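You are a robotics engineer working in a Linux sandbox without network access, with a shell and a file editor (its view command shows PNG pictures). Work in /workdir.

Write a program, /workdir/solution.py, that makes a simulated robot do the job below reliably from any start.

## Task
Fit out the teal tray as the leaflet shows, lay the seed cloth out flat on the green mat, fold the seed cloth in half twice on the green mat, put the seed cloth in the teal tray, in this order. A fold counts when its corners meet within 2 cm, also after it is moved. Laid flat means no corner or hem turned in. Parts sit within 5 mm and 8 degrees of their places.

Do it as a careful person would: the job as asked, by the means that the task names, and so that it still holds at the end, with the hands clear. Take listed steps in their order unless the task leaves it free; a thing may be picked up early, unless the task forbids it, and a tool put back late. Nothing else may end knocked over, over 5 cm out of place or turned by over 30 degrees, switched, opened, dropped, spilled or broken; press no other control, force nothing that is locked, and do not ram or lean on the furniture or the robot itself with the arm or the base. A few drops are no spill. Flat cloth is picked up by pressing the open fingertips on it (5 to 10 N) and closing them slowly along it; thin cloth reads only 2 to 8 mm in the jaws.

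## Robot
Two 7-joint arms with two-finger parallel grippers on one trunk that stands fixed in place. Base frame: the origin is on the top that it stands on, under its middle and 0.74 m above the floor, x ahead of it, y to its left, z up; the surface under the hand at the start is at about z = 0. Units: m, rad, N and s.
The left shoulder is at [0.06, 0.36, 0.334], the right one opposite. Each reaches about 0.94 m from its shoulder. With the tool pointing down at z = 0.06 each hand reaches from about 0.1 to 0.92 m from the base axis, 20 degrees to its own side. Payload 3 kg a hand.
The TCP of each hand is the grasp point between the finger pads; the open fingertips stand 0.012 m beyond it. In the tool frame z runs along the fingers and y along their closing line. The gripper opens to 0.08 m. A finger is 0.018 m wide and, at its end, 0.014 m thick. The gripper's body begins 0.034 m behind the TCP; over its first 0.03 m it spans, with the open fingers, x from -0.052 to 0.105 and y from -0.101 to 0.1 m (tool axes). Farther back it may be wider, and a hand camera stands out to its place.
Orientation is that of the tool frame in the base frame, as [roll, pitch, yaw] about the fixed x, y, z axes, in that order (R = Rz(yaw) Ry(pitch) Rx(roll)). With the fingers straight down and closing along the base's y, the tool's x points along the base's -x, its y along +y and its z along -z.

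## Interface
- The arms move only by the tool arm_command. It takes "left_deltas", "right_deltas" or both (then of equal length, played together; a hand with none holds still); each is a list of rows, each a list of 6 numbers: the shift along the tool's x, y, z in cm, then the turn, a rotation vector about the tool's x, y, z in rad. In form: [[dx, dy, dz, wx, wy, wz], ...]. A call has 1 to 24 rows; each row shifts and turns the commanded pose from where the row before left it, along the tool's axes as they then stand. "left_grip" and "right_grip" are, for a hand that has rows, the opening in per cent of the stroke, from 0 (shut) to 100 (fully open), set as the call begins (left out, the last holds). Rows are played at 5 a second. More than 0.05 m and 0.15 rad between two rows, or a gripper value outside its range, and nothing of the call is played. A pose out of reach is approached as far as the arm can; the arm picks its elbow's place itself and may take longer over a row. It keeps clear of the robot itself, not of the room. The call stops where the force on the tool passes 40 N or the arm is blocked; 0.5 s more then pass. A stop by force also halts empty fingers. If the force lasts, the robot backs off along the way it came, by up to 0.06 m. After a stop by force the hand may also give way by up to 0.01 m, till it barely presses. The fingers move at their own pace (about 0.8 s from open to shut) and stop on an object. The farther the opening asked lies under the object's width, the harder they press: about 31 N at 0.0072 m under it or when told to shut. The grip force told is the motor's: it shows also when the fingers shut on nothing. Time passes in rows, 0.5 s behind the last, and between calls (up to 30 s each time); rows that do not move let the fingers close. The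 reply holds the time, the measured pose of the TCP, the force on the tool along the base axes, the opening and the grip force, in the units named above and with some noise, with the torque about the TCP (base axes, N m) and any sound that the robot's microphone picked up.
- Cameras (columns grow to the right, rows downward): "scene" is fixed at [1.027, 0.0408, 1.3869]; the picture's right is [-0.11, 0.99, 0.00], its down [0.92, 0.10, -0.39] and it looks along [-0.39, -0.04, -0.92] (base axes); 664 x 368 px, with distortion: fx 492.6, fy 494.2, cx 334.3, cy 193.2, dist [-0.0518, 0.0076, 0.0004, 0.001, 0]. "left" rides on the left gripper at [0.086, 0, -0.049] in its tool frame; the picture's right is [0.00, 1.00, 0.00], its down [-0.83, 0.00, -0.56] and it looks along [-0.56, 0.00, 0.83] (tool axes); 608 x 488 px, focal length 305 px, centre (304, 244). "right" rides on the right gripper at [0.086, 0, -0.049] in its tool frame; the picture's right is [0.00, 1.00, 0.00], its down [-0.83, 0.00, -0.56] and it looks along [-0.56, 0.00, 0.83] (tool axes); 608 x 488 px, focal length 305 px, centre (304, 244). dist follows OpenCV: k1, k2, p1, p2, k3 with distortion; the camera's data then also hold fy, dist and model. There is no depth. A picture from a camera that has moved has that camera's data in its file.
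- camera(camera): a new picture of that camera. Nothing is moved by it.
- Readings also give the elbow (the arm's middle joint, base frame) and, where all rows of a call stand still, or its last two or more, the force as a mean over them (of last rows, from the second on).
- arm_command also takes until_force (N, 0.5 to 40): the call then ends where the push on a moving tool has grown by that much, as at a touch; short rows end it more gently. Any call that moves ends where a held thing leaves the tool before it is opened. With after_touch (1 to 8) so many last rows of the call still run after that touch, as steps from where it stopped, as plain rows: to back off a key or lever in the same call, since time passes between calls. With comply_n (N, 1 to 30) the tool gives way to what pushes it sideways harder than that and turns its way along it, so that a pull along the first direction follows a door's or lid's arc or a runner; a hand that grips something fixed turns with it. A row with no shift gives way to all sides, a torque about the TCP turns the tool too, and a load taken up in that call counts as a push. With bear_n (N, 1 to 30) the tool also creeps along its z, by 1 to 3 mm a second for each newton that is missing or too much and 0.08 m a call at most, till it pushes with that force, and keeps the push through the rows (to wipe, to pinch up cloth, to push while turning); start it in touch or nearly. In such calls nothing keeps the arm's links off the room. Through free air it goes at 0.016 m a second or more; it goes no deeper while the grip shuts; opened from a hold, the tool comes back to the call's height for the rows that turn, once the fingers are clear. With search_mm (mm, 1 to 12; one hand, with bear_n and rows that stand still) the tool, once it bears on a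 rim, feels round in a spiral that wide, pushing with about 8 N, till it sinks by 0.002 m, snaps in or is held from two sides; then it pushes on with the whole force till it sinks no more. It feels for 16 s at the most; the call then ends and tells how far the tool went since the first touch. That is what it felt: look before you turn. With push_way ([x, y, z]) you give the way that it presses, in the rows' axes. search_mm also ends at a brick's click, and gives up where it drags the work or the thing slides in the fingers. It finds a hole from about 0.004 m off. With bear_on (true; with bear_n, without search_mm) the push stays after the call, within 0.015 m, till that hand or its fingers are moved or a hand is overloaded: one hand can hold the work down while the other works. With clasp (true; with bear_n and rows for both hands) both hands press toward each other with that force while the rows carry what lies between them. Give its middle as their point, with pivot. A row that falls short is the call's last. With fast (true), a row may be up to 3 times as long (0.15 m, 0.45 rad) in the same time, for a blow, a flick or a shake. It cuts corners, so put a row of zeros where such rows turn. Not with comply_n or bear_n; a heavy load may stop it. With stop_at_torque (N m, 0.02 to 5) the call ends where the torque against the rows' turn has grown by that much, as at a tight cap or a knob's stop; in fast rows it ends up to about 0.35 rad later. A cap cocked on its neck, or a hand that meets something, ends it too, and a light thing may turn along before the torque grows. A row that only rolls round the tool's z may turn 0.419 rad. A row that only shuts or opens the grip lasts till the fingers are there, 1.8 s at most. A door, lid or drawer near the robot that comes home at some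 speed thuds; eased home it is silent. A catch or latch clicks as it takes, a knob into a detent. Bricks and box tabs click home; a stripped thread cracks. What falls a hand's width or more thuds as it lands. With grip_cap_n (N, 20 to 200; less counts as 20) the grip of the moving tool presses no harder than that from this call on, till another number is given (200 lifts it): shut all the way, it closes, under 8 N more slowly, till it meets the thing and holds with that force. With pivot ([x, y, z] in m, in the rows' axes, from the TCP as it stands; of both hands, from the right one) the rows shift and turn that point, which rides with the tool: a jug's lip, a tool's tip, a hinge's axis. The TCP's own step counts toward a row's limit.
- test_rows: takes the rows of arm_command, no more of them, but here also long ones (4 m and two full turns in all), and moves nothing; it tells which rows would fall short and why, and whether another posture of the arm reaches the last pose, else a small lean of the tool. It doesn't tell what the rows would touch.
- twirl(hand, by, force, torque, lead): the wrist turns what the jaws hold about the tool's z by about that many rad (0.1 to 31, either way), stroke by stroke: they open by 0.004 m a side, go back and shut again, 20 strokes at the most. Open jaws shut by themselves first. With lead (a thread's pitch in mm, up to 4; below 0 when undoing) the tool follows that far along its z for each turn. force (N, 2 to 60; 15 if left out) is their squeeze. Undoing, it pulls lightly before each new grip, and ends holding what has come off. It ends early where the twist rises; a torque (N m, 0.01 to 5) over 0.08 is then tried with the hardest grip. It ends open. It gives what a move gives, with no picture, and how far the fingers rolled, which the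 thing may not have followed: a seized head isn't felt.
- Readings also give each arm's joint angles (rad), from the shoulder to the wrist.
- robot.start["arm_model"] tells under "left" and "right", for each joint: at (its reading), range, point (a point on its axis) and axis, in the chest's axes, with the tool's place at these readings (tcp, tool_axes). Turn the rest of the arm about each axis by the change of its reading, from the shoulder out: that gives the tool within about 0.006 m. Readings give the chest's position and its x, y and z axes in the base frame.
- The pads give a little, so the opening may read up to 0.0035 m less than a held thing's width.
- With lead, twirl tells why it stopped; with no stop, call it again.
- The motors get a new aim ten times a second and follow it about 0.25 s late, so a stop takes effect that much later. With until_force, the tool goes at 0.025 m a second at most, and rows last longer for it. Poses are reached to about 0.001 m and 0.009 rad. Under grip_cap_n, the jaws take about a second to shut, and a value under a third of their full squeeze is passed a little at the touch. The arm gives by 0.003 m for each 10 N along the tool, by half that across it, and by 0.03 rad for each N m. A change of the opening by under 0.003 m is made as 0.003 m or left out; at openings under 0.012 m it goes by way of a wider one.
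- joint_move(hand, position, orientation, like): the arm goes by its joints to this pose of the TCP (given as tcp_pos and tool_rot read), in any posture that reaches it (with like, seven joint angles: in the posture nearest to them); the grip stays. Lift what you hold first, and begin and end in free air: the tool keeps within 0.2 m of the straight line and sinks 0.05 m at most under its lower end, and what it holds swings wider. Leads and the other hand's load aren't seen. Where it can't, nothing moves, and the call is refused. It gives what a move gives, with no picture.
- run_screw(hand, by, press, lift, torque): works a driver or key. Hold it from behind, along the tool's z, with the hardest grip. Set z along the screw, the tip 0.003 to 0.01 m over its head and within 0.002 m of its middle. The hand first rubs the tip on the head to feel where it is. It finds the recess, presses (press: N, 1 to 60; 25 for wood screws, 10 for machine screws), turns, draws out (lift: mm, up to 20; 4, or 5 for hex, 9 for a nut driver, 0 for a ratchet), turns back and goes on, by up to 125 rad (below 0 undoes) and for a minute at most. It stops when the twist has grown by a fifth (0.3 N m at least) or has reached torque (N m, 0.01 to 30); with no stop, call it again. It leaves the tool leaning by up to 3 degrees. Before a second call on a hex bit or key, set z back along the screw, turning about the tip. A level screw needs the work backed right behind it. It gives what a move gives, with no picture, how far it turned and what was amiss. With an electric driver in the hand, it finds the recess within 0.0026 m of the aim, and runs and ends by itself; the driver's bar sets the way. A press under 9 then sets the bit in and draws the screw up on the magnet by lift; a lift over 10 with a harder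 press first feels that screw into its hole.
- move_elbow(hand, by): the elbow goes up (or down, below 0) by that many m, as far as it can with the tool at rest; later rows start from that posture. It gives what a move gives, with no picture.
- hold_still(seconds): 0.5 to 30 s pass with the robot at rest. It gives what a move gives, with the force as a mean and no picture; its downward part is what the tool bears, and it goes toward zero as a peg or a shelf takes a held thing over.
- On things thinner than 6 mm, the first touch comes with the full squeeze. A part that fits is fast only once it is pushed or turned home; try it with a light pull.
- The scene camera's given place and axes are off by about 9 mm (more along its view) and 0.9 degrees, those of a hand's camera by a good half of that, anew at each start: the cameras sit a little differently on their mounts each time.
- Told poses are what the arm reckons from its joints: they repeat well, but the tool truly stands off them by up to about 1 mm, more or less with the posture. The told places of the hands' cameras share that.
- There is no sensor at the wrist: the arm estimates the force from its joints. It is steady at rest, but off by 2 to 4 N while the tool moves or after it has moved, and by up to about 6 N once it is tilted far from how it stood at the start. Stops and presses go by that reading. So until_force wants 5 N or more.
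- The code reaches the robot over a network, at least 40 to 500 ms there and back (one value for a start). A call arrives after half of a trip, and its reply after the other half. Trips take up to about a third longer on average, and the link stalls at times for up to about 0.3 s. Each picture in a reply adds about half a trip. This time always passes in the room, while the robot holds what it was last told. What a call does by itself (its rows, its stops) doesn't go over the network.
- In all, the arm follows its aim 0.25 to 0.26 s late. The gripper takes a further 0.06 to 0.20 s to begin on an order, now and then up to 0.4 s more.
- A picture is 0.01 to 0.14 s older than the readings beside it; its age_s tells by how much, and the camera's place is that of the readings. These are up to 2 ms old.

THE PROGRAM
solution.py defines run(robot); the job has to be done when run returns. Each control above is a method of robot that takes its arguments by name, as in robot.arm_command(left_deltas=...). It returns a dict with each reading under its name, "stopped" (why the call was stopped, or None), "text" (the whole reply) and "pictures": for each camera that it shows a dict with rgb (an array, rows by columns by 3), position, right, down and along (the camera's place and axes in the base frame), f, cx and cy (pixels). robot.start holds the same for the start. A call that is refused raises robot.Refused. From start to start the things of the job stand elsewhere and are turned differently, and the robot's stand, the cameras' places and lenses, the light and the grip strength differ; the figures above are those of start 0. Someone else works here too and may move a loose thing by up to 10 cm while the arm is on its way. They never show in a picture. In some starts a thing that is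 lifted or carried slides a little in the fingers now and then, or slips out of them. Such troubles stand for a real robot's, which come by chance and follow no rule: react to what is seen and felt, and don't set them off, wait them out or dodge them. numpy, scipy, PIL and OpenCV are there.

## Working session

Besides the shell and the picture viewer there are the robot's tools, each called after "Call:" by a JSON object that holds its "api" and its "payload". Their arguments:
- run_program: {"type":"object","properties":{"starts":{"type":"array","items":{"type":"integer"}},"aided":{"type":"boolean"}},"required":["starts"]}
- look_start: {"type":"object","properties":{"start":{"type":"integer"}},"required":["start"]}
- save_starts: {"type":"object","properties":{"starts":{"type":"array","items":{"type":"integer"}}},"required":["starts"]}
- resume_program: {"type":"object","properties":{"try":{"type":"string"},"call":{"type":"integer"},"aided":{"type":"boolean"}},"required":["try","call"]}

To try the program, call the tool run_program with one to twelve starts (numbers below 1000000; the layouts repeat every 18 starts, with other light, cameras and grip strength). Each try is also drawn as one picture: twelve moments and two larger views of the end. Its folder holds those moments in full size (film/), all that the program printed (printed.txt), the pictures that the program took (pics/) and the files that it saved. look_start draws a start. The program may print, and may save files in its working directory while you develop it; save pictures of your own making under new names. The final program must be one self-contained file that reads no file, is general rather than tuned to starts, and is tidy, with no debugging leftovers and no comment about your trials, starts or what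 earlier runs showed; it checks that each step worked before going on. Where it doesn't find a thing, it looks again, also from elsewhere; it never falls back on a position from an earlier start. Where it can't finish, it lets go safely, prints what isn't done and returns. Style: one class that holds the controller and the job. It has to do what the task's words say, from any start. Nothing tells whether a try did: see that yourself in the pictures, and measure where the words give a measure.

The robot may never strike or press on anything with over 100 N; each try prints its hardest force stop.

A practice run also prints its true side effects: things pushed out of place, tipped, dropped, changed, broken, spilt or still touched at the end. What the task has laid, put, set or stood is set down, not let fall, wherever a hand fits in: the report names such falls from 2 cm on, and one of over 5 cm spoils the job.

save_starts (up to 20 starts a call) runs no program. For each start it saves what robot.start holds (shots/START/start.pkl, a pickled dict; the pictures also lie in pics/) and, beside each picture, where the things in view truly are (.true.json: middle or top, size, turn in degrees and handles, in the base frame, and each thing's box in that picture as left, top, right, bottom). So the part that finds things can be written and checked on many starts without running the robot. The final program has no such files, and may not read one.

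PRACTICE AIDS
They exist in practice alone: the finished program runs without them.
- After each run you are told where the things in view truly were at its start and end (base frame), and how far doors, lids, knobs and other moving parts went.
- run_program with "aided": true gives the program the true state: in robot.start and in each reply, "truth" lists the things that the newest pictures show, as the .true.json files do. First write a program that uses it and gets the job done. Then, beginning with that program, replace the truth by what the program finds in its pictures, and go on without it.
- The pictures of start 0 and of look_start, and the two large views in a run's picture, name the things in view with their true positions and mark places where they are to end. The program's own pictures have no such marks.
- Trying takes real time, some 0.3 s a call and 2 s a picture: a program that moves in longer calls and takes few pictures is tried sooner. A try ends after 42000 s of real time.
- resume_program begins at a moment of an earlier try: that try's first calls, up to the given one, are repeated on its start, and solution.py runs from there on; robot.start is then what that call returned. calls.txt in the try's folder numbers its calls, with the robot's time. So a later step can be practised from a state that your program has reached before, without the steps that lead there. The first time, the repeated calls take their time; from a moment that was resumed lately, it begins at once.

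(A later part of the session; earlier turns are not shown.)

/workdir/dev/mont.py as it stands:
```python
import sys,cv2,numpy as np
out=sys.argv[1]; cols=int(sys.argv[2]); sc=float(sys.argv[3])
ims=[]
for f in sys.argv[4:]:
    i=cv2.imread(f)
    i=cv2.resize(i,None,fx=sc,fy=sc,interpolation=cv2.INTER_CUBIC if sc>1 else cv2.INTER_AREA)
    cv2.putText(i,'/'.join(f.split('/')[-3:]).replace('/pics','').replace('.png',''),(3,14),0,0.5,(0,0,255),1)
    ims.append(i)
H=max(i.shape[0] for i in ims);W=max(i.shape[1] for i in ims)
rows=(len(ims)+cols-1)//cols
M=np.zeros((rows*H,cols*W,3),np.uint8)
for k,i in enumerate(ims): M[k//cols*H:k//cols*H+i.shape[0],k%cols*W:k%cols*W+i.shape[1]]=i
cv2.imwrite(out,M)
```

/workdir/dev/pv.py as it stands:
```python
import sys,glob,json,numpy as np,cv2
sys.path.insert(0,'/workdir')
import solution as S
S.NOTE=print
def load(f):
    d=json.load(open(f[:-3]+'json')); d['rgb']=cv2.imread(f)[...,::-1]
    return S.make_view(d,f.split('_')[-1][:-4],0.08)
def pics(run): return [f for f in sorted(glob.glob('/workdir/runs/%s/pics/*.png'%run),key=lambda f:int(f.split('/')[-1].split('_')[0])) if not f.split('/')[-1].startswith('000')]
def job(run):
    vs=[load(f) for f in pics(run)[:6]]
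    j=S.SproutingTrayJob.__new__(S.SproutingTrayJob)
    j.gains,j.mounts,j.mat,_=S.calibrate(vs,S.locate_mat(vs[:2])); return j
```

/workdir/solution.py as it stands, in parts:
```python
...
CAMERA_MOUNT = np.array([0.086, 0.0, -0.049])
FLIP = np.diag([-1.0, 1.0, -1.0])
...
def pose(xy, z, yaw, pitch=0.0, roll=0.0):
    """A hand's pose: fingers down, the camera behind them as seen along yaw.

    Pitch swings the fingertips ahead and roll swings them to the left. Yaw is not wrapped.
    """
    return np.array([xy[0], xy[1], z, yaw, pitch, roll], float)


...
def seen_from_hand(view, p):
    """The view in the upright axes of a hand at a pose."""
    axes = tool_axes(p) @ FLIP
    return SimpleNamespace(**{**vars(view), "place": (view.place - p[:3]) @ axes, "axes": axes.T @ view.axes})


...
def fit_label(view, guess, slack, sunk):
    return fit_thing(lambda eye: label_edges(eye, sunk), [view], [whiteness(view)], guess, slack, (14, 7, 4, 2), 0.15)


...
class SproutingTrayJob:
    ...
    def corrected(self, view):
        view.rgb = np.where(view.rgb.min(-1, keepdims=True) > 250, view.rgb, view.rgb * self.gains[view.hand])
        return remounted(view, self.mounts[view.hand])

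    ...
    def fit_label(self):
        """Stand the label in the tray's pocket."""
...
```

```bash
cd /workdir; grep -B9 "^ 406.5" runs/123_start60/log.txt | cut -c1-150; for d in runs/108_* runs/123_*; do echo $d $(sed -n '/label by/,/PARTS DONE/p' $d/log.txt | grep "in hand\|short\|searched" | awk '/in hand/{print $7,$9} /short/{print "s"$2} /searched/{print "SEARCH"}') $(grep -m1 "shut .*w5[3-7]" $d/log.txt | grep -o " g[0-9]*"); done
```

```text
     lath [548. 307.  10.] [ -0.  -0. -19.] -0.026
     lath [546. 256.  10.] [-0. -0. -7.] -0.078
   label [ 389.5 -279.1   74.    60.8   -0.     0. ] 1.0 [([0.391, -0.279, 0.049], 94.0, 2)]
   label [ 389.5 -279.    74.    59.5   -0.     0. ] 0.83 [([0.391, -0.279, 0.049], 94.0, 2)]
 391.1 lowered   l [ 390 -279   78] F[ 1  0 -2] w79.8 g0 |  rt397
 392.7 shut      l [ 390 -279   78] F[ 1  0 -3] w55.9 g20 |  rt398
   label by left
   tray [547.9 334.5] -0.2 ([0.548, 0.334, 0.016], 90.0)
   in hand [0.9, 1.8, -3.7, -12.9, 660.0, 1.6] 0.41 [-0.5 -0.5]
 406.5 lowered   l [425 335 104] F[ 2  0 -1] w55.1 g19 | stopped in row 2 (left hand): the force on the tool changed by as much as was asked; the comm
runs/108_start18 -108.9, 0.98 s-1.5 g31
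runs/108_start19 -19.0, 0.92 s0.1 g31
runs/108_start20 -90.4, 0.95 s-0.3 g42
runs/108_start21 -11.9, 0.88 SEARCH s0.3 g40
runs/108_start22 -116.8, 0.98 s-0.9 g32
runs/108_start23 -215.0, 0.86 s0.3 g24
runs/108_start24 -14.8, 0.97 s-0.3 g32
runs/108_start25 -181.5, 0.89 s-0.7 g45
runs/108_start26 g30
runs/108_start27 -118.5, 0.95 s-0.0 g20
runs/108_start28 -121.9, 1.0 s-0.6 g27
runs/108_start29 -121.2, 0.98 s-0.1 g33
runs/123_start60 660.0, 0.41 SEARCH s18.8 236.8, 0.52 SEARCH s12.9 886.1, 0.32 SEARCH s10.3 432.8, 0.3 SEARCH s8.4 321.1, 0.58 s0.9 sSHORT sSHORT sSHORT sSHORT sSHORT sSHORT sSHORT sSHORT sSHORT g20
runs/123_start61 -217.1, 0.97 s0.9 g24
runs/123_start62 -15.3, 0.89 s-1.3 g44
runs/123_start63 -119.0, 0.98 s0.1 g38
runs/123_start64 -81.5, 0.88 s0.3 g20
runs/123_start65 -117.1, 0.91 s0.1 g35
runs/123_start66 -120.7, 0.95 s0.2 g33
runs/123_start67 -15.8, 0.95 SEARCH s-0.9 g42
runs/123_start68 -114.2, 0.92 SEARCH s0.5 g38
runs/123_start69 -116.0, 0.92 s-0.3 g21
runs/123_start70 -13.8, 0.92 s-0.9 g26
runs/123_start71 -122.4, 0.97 s0.7 g33
```

```bash
cd /workdir; cat > dev/pt.py <<'P'
import glob
def pics_at(d,t0,t1):
    calls=[l.split() for l in open('/workdir/runs/'+d+'/calls.txt') if 'camera' in l]
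    ps=[f for f in sorted(glob.glob('/workdir/runs/'+d+'/pics/*.png'),key=lambda f:int(f.split('/')[-1].split('_')[0])) if not f.split('/')[-1].startswith('000')]
    return [p for p,c in zip(ps,calls[-len(ps):]) if t0<=float(c[1])<=t1]
if __name__=='__main__':
    import sys; print(*pics_at(sys.argv[1],float(sys.argv[2]),float(sys.argv[3])))
P
python3 dev/mont.py v/a.png 3 0.8 $(python3 dev/pt.py 123_start60 392 433) $(python3 dev/pt.py 123_start60 505 517); awk '$2>391&&$2<407' runs/123_start60/calls.txt
```

```text
236 391.1 s arm_command
237 392.7 s arm_command
238 394.3 s arm_command
239 399.7 s arm_command
240 399.8 s camera
241 402.4 s arm_command
242 402.4 s camera
243 403.9 s arm_command
244 405.4 s arm_command
245 406.5 s arm_command
```

View /workdir/v/a.png

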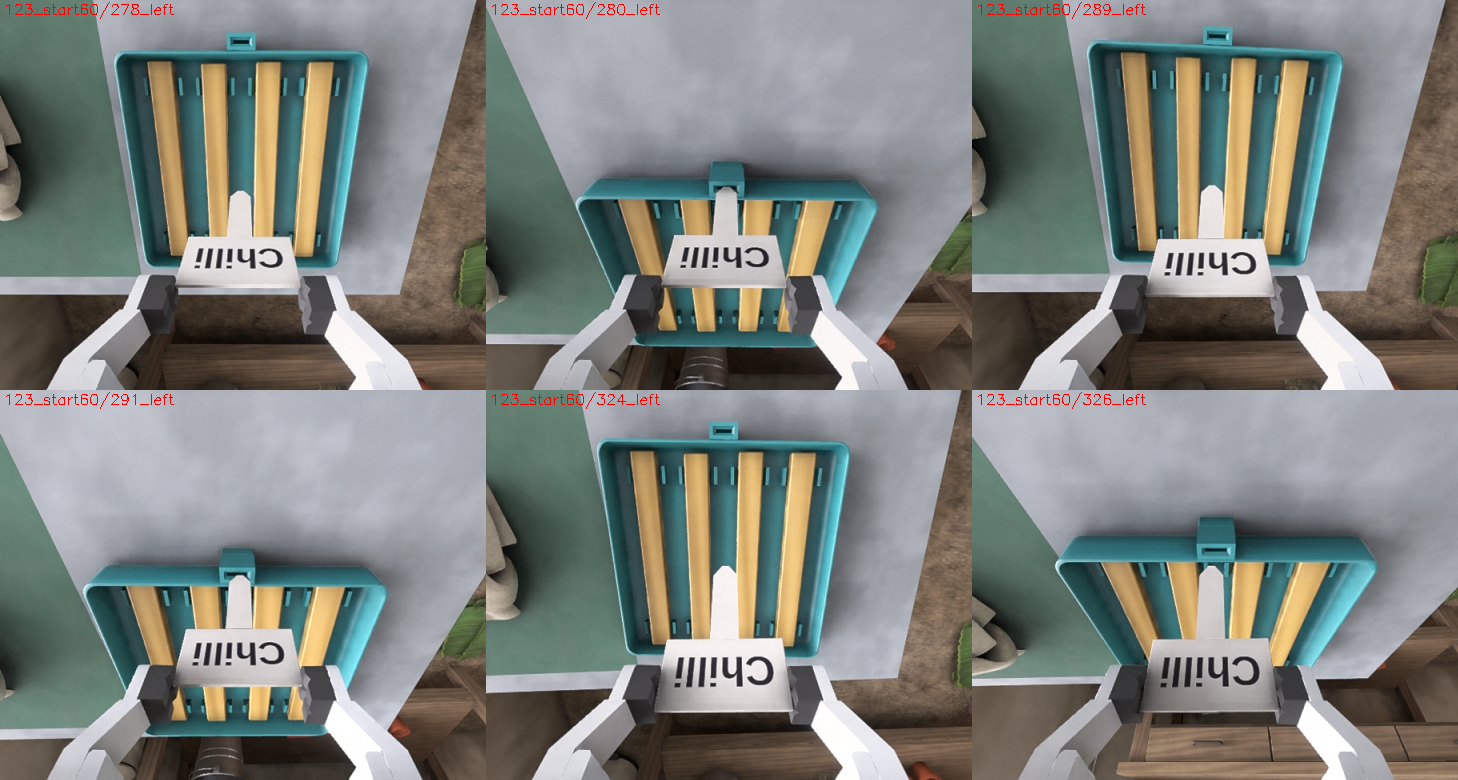

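```bash
cd /workdir; cat > /tmp/lh.py <<'P'
import sys,time; sys.path.insert(0,'/workdir/dev')
from pv import *; from pt import pics_at
from solution import *
def hand_of(v):
    M=np.array([[0,1,0],[-0.829,0,-0.559],[-0.559,0,0.829]]).T
    ax=v.axes@np.linalg.inv(M); pitch,roll,yaw=Rotation.from_matrix(ax@FLIP).as_euler('yxz'); p=v.place-ax@CAMERA_MOUNT
    return pose(p,p[2],yaw,-pitch,roll)
def t(run,t0,t1,lean):
    j=job(run)
    for f in pics_at(run,t0,t1):
        v=load(f); view=seen_from_hand(j.corrected(v),hand_of(v)); held=pose((0,0),-0.004,0,lean); t=time.time()
        fits=[fit_label(view, held+[0,0,-slid,0,swung,0],[0.002,0.001,0.003,0.05,0.1,0.02],0.0) for slid,swung in product((0,0.007,0.014),(0,-0.3,0.3))]
        b=max(fits,key=lambda f:f[1]); print(f[-14:],np.round([f[1] for f in fits],2),np.round(b[0]*1000,1).tolist(),'%.1f'%(time.time()-t))
t('123_start60',392,517,-0.1)
P
python3 /tmp/lh.py
```

```text
s/278_left.png [0.47 0.48 0.47 0.36 0.35 0.47 0.82 0.7  0.48] [0.7, -0.1, -23.9, 11.0, -12.9, 1.3] 0.5
s/280_left.png [0.41 0.35 0.45 0.35 0.17 0.39 0.97 0.97 0.97] [0.2, -0.0, -27.0, 0.2, -4.3, -2.0] 0.5
s/289_left.png [0.36 0.36 0.5  0.42 0.44 0.5  0.91 0.91 0.91] [-0.3, -0.0, -22.8, 3.5, 54.8, -4.5] 0.8
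s/291_left.png [0.53 0.29 0.53 0.42 0.38 0.44 0.95 0.95 0.95] [-0.1, -0.2, -22.9, 5.9, 53.9, -3.5] 0.7
s/300_left.png [0.5  0.5  0.38 0.88 0.82 0.48 0.88 0.8  0.88] [-2.3, 0.1, -17.1, 15.5, 304.0, 20.8] 0.8
s/302_left.png [0.3  0.23 0.33 0.86 0.89 0.29 0.88 0.88 0.88] [-1.9, 0.1, -17.5, 2.7, 308.7, 16.4] 0.8
s/312_left.png [0.59 0.36 0.59 0.94 0.94 0.94 0.94 0.94 0.94] [-1.6, -0.1, -14.3, 14.2, 272.2, -19.7] 0.5
s/314_left.png [0.53 0.59 0.33 0.94 0.94 0.94 0.95 0.95 0.95] [-0.9, -0.3, -14.8, 20.2, 277.9, -14.5] 0.5
s/324_left.png [0.67 0.91 0.67 0.91 0.91 0.91 0.92 0.92 0.91] [-1.2, 0.1, -12.3, 18.1, 268.2, -1.9] 0.5
s/326_left.png [0.53 0.91 0.56 0.91 0.91 0.91 0.91 0.91 0.91] [-0.4, -0.1, -12.9, 20.6, 276.2, 0.7] 0.6
```

```bash
cd /workdir && wc src/*.py && cat dev/build.sh && cat dev/dbg.py && cat dev/ed.py && cat dev/r_all.py
```

```text
   189    909   6203 src/a_head.py
   167    988   8015 src/b_vision.py
   202   1357  10272 src/c_parts_vision.py
   228   1597  12021 src/d_cloth_vision.py
   241   1475  12154 src/e_class.py
   453   3009  26720 src/f_parts.py
   451   2938  25316 src/g_cloth.py
    51    186   1998 src/h_job.py
  1982  12459 102699 total
#!/bin/bash
# build.sh runner [show.pkl]
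cd /workdir; cat src/*.py dev/dbg.py > solution.py
if [ -n "$2" ]; then python3 - "$2" >> solution.py <<'P'
import sys,pickle,base64
d=pickle.load(open(sys.argv[1],'rb')); d.pop('edge',None)
print('_STATE = %r'%base64.b64encode(pickle.dumps(d)))
P
fi
cat dev/$1.py >> solution.py; python3 -m py_compile solution.py; date

import pickle, time
_T0 = time.time()
_N = [0]
def LOG(tag, job, hands=HANDS):
    s = job.state
    print('%6.1f %-9s' % (s['time'], tag), *['%s %s F%s w%.1f g%.0f |' % (h[0], np.round(np.array(s[h + '_tcp_pos']) * 1000).astype(int), np.round(job.force(h)).astype(int), job.width(h) * 1000, s[h + '_grasp_force']) for h in hands], (s['stopped'] or '')[:110], 'rt%d' % (time.time() - _T0), file=open('log.txt', 'a'))
FRESH_STARTS = 2
def NOTE(*a, **k):
    print(*a, file=open('log.txt', 'a'), **k)
_move = SproutingTrayJob.move
def move(self, paths, **k):
    goal = {h: np.atleast_2d(p)[-1].copy() for h, p in paths.items()}
    r = _move(self, paths, **k)
    for h in paths:
        if self.state[h + '_elbow'][0] < -0.035: NOTE('ELBOW', h, self.state[h + '_elbow'], np.round(goal[h], 2))
    if r and 'limit' in r: NOTE('FORCE', k, self.state['text'][:900].replace('\n', ' | '))
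    for h in paths:
        off = np.linalg.norm((self.measured(h) - goal[h])[:3])
        if (r or off > 0.008) and 'until_force' not in k and 'bear_n' not in k:
            NOTE('%6.1f SHORT' % self.state['time'], h, np.round(goal[h], 3), 'off %.0f' % (off * 1000), np.round(self.state[h + '_joint angles'], 2), self.state[h + '_elbow'], (r or '')[:150], '||', ' '.join(l for l in self.state['text'].split('\n') if not l.startswith(('left_','right_','time','chest')))[:400])
    return r
SproutingTrayJob.move = move
_unw = SproutingTrayJob.unwind
def unwind(self):
    e = {h: np.array(self.state[h + '_joint angles']) for h in HANDS}
    _unw(self)
    for h in HANDS:
        if abs(e[h][2]) > 0.55: NOTE('   unwind', h, np.round(e[h], 2), np.round(self.state[h + '_joint angles'], 2), np.round(1000 * (self.measured(h) - self.aim[h])))
SproutingTrayJob.unwind = unwind
_look = SproutingTrayJob.look
def look(self, hand):
    cam = self.robot.camera
    class R:
        def camera(_, camera):
            r = cam(camera=camera); self._truth = r.get('truth'); return r
    robot, self.robot = self.robot, R()
    try: v = _look(self, hand)
    finally: self.robot = robot
    self._views = getattr(self, '_views', [])[-3:] + [v]
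    return v
SproutingTrayJob.look = look
def TRUE(job, name='seed cloth'):
    return [t for t in (getattr(job, '_truth', None) or []) if t['name'] == name]
def SHOW(job, edge, poses={}, text='', dy=0):
    _N[0] += 1
    lo = job.mat[:2] - [0.23, 0.25 - dy]
    grid = table_grid(lo, job.mat[:2] + [0.23, 0.25 + dy], 0.001)
    a, b = [sample(v.rgb, project(v, at(grid, 0.002))) for v in job._views[-2:]]
    im = np.clip(np.where(grid[..., 1:] > job.mat[1], a, b), 0, 255).astype(np.uint8)
    px = lambda p: (int(round((p[1] - lo[1]) * 1000)), int(round((p[0] - lo[0]) * 1000)))
    if edge is not None:
        for p in edge[::2]: cv2.circle(im, px(p), 0, (0, 0, 255), -1)
        for t in cloth_tips(edge):
            cv2.putText(im, '%d %.1f' % (t.angle, t.corner), px(t.point), 0, 0.4, (0, 0, 160), 1)
        text += ' area %.2f' % (area_of(edge) / CLOTH ** 2)
        sh = shape_of(edge); NOTE('   shape', np.round(sh.lengths * 1000), np.round(sh.angles), np.round([1000 * d for d, _ in sh.dents]))
    for h, p in poses.items():
        d = tool_axes(p)[:2, 1] * 0.022
        cv2.line(im, px(p[:2] - d), px(p[:2] + d), (255, 0, 0) if h == 'left' else (255, 0, 255), 2)
        cv2.line(im, px(p[:2]), px(p[:2] + tool_axes(p)[:2, 0] * 0.05), (255, 0, 0) if h == 'left' else (255, 0, 255), 1)
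    tr = TRUE(job)
    for t in tr:
        for k, c in enumerate(t['own_corners']): cv2.circle(im, px(c), 4, (255, 120, 0), 2)
        text += ' open %.2f' % t['lies_open']
        c = np.array(t['own_corners'])
        NOTE('   corners', np.round(c * 1000).astype(int).tolist(), 'sides', np.round(np.linalg.norm(c - np.roll(c, 1, 0), axis=1) * 1000), t['lies_open'], t['top_z'])
    cv2.putText(im, '%d %s' % (_N[0], text), (3, 452), 0, 0.7, (255, 255, 0), 2)
    cv2.imwrite('show_%02d.png' % _N[0], im[..., ::-1])
    pickle.dump(dict(edge=edge, truth=tr, mat=job.mat, leaflet=job.leaflet, gains=job.gains, mounts=job.mounts, tray=job.tray, board=job.board, laths=job.laths, label=job.label, poses=poses, aim=job.aim), open('show_%02d.pkl' % _N[0], 'wb'))
    NOTE('show', _N[0], text)
def RESUME(robot):
    import base64
    d = pickle.loads(base64.b64decode(_STATE))
    job = SproutingTrayJob.__new__(SproutingTrayJob)
    st = robot.hold_still(seconds=0.5)
    job.__init__(SimpleNamespace(start=st)); job.robot = robot
    for k in ('mat', 'leaflet', 'gains', 'mounts', 'tray', 'aim', 'board', 'laths', 'label'):
        if k in d: setattr(job, k, d[k])
    job.aim = {h: job.measured(h) for h in HANDS}
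    job._truth = d['truth']
    if job.tray is not None and len(job.tray) == 3: job.tray = pose(job.tray, 0.0155, job.tray[2])
    return job
_S = [0]
def SNAP(job, tag, cams=HANDS):
    _S[0] += 1
    ims = []
    for c in cams:
        r = job.robot.camera(camera=c)
        if r.get('truth'): job._truth = r['truth']
        im = np.array(r['pictures'][c]['rgb'])
        im = im[130:450, 104:504] if c != 'scene' else cv2.resize(im, (577, 320))
        ims.append(im)
    im = np.ascontiguousarray(np.hstack(ims)[..., ::-1])
    cv2.putText(im, '%d %s' % (_S[0], tag), (3, 310), 0, 0.6, (0, 0, 255), 2)
    cv2.imwrite('snap_%02d.png' % _S[0], im)
    for t in TRUE(job): NOTE('   snap', _S[0], tag, np.round(np.array(t['own_corners']) * 1000).astype(int).tolist(), t['lies_open'], t['top_z'])
def CORNERS(job):
    return np.array(TRUE(job)[0]['own_corners'])[:, :2]
def TRUE_TRAY(job):
    for st in (job._truth or []), (job.robot.start.get('truth') or []):
        for t in st:
            if t['name'] == 'teal tray' and 'centre' in t:
                yaw = np.radians(t['yaw'] - 90); job.tray = pose(np.array(t['centre'][:2]) + 0.007 * way(yaw), 0.0155, yaw); return
def TRAYERR(job):
    tt = [t for t in TRUE(job, 'teal tray') if 'top' in t]
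    NOTE('   tray', np.round(job.tray[:2] * 1000, 1), '%.1f' % np.degrees(job.tray[3]), *[(t['top'], t['yaw']) for t in tt])
def PARTS(job):
    NOTE('%6.1f round' % job.state['time'], 'board', None if job.board is None else np.round(job.board[:4], 3), 'rt%d' % (time.time() - _T0))
    if job.tray is not None: TRAYERR(job)
    for l in job.laths: NOTE('     lath', np.round(l[:3] * 1000), np.round(np.degrees(l[3:])), None if job.tray is None else slot_of(l, job.tray))
def CN(job, tag, ahead=0.0, look=True):
    if look: job.look('left')
    for t in TRUE(job):
        c = np.array(t['own_corners']); d = np.linalg.norm(c[:, None] - c, axis=-1)[np.triu_indices(4, 1)]
        NOTE('   CN', tag, str(np.round(c * 1000).astype(int).tolist()).replace(' ', ''), 'pairs %.0f %.0f all %.0f' % (*np.sort(d)[:2] * 1000, d.max() * 1000), t['top_z'])
_C = [0]
def CORNERVIEW(job, hand, edge, z):
    _C[0] += 1
    c = four_corners(edge); corner = c[np.argmax(c @ way(-np.pi / 4))]
    t = hem_of(c, 0.0).facing; P = corner + 0.028 * way(t + 0.75 * np.pi)
    job.move({OTHER[hand]: job.rest_pose(OTHER[hand])})
    views = []
    for p in (pose(P, z + 0.07, t + (np.pi if hand == 'right' else -np.pi)), camera_pose(P, z + 0.14, t + (np.pi if hand == 'right' else -np.pi), -0.59), pose(P, z + 0.07, min(t, 0.1 if hand == 'left' else 1) + np.pi / 2)):
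        job.move({hand: [pose(job.aim[hand], 0.2, *job.aim[hand][3:]), pose(p, 0.2, *p[3:]), p]}, rest=1)
        views.append(job.look(hand))
    job.move({hand: pose(job.aim[hand], 0.2, 0.0)})
    for v in views: v.rgb = v.rgb.astype(np.float16)
    pickle.dump(dict(views=[vars(v) for v in views], edge=edge, z=z, truth=TRUE(job), corner=corner, t=t), open('corner_%02d.pkl' % _C[0], 'wb'))
    cv2.imwrite('corner_%02d.png' % _C[0], np.clip(np.hstack([v.rgb[100:420, 124:484] for v in views]), 0, 255).astype(np.uint8)[..., ::-1])
def FULL(job, tag, c):
    _S[0] += 1
    r = job.robot.camera(camera=c); job._truth = r.get('truth') or job._truth
    im = np.ascontiguousarray(np.array(r['pictures'][c]['rgb'])[::-1, ::-1, ::-1])
    cv2.putText(im, '%d %s' % (_S[0], tag), (3, 470), 0, 0.8, (0, 0, 255), 2)
    cv2.imwrite('snap_%02d.png' % _S[0], im); CN(job, tag, 0, False)

def HEMV(job, tag, c='right'):
    _S[0] += 1
    r = job.robot.camera(camera=c); job._truth = r.get('truth') or job._truth
    im = cv2.resize(np.ascontiguousarray(np.array(r['pictures'][c]['rgb'])[::-1, ::-1, ::-1][30:335, 114:494]), (608, 488))
    cv2.putText(im, '%d %s w%.1f' % (_S[0], tag, 1000 * job.width(c)), (3, 470), 0, 1.0, (0, 0, 255), 2)
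    cv2.imwrite('snap_%02d.png' % _S[0], im); CN(job, tag, 0, False)
def sub(f, a, b):
    s = open(f).read(); assert s.count(a) == 1, (f, a, s.count(a)); open(f, 'w').write(s.replace(a, b))
def between(f, a, b, new):
    s = open(f).read(); assert s.count(a) == 1, (f, a, s.count(a)); i = s.index(a); j = len(s) if b is None else s.index(b, i + 1)
    open(f, 'w').write(s[:i] + new + s[j:])
A, B, C, D, E, F, G = ['/workdir/src/' + n + '.py' for n in ('a_head', 'b_vision', 'c_parts_vision', 'd_cloth_vision', 'e_class', 'f_parts', 'g_cloth')]
DBG = '/workdir/dev/dbg.py'
H = '/workdir/src/h_job.py'
```

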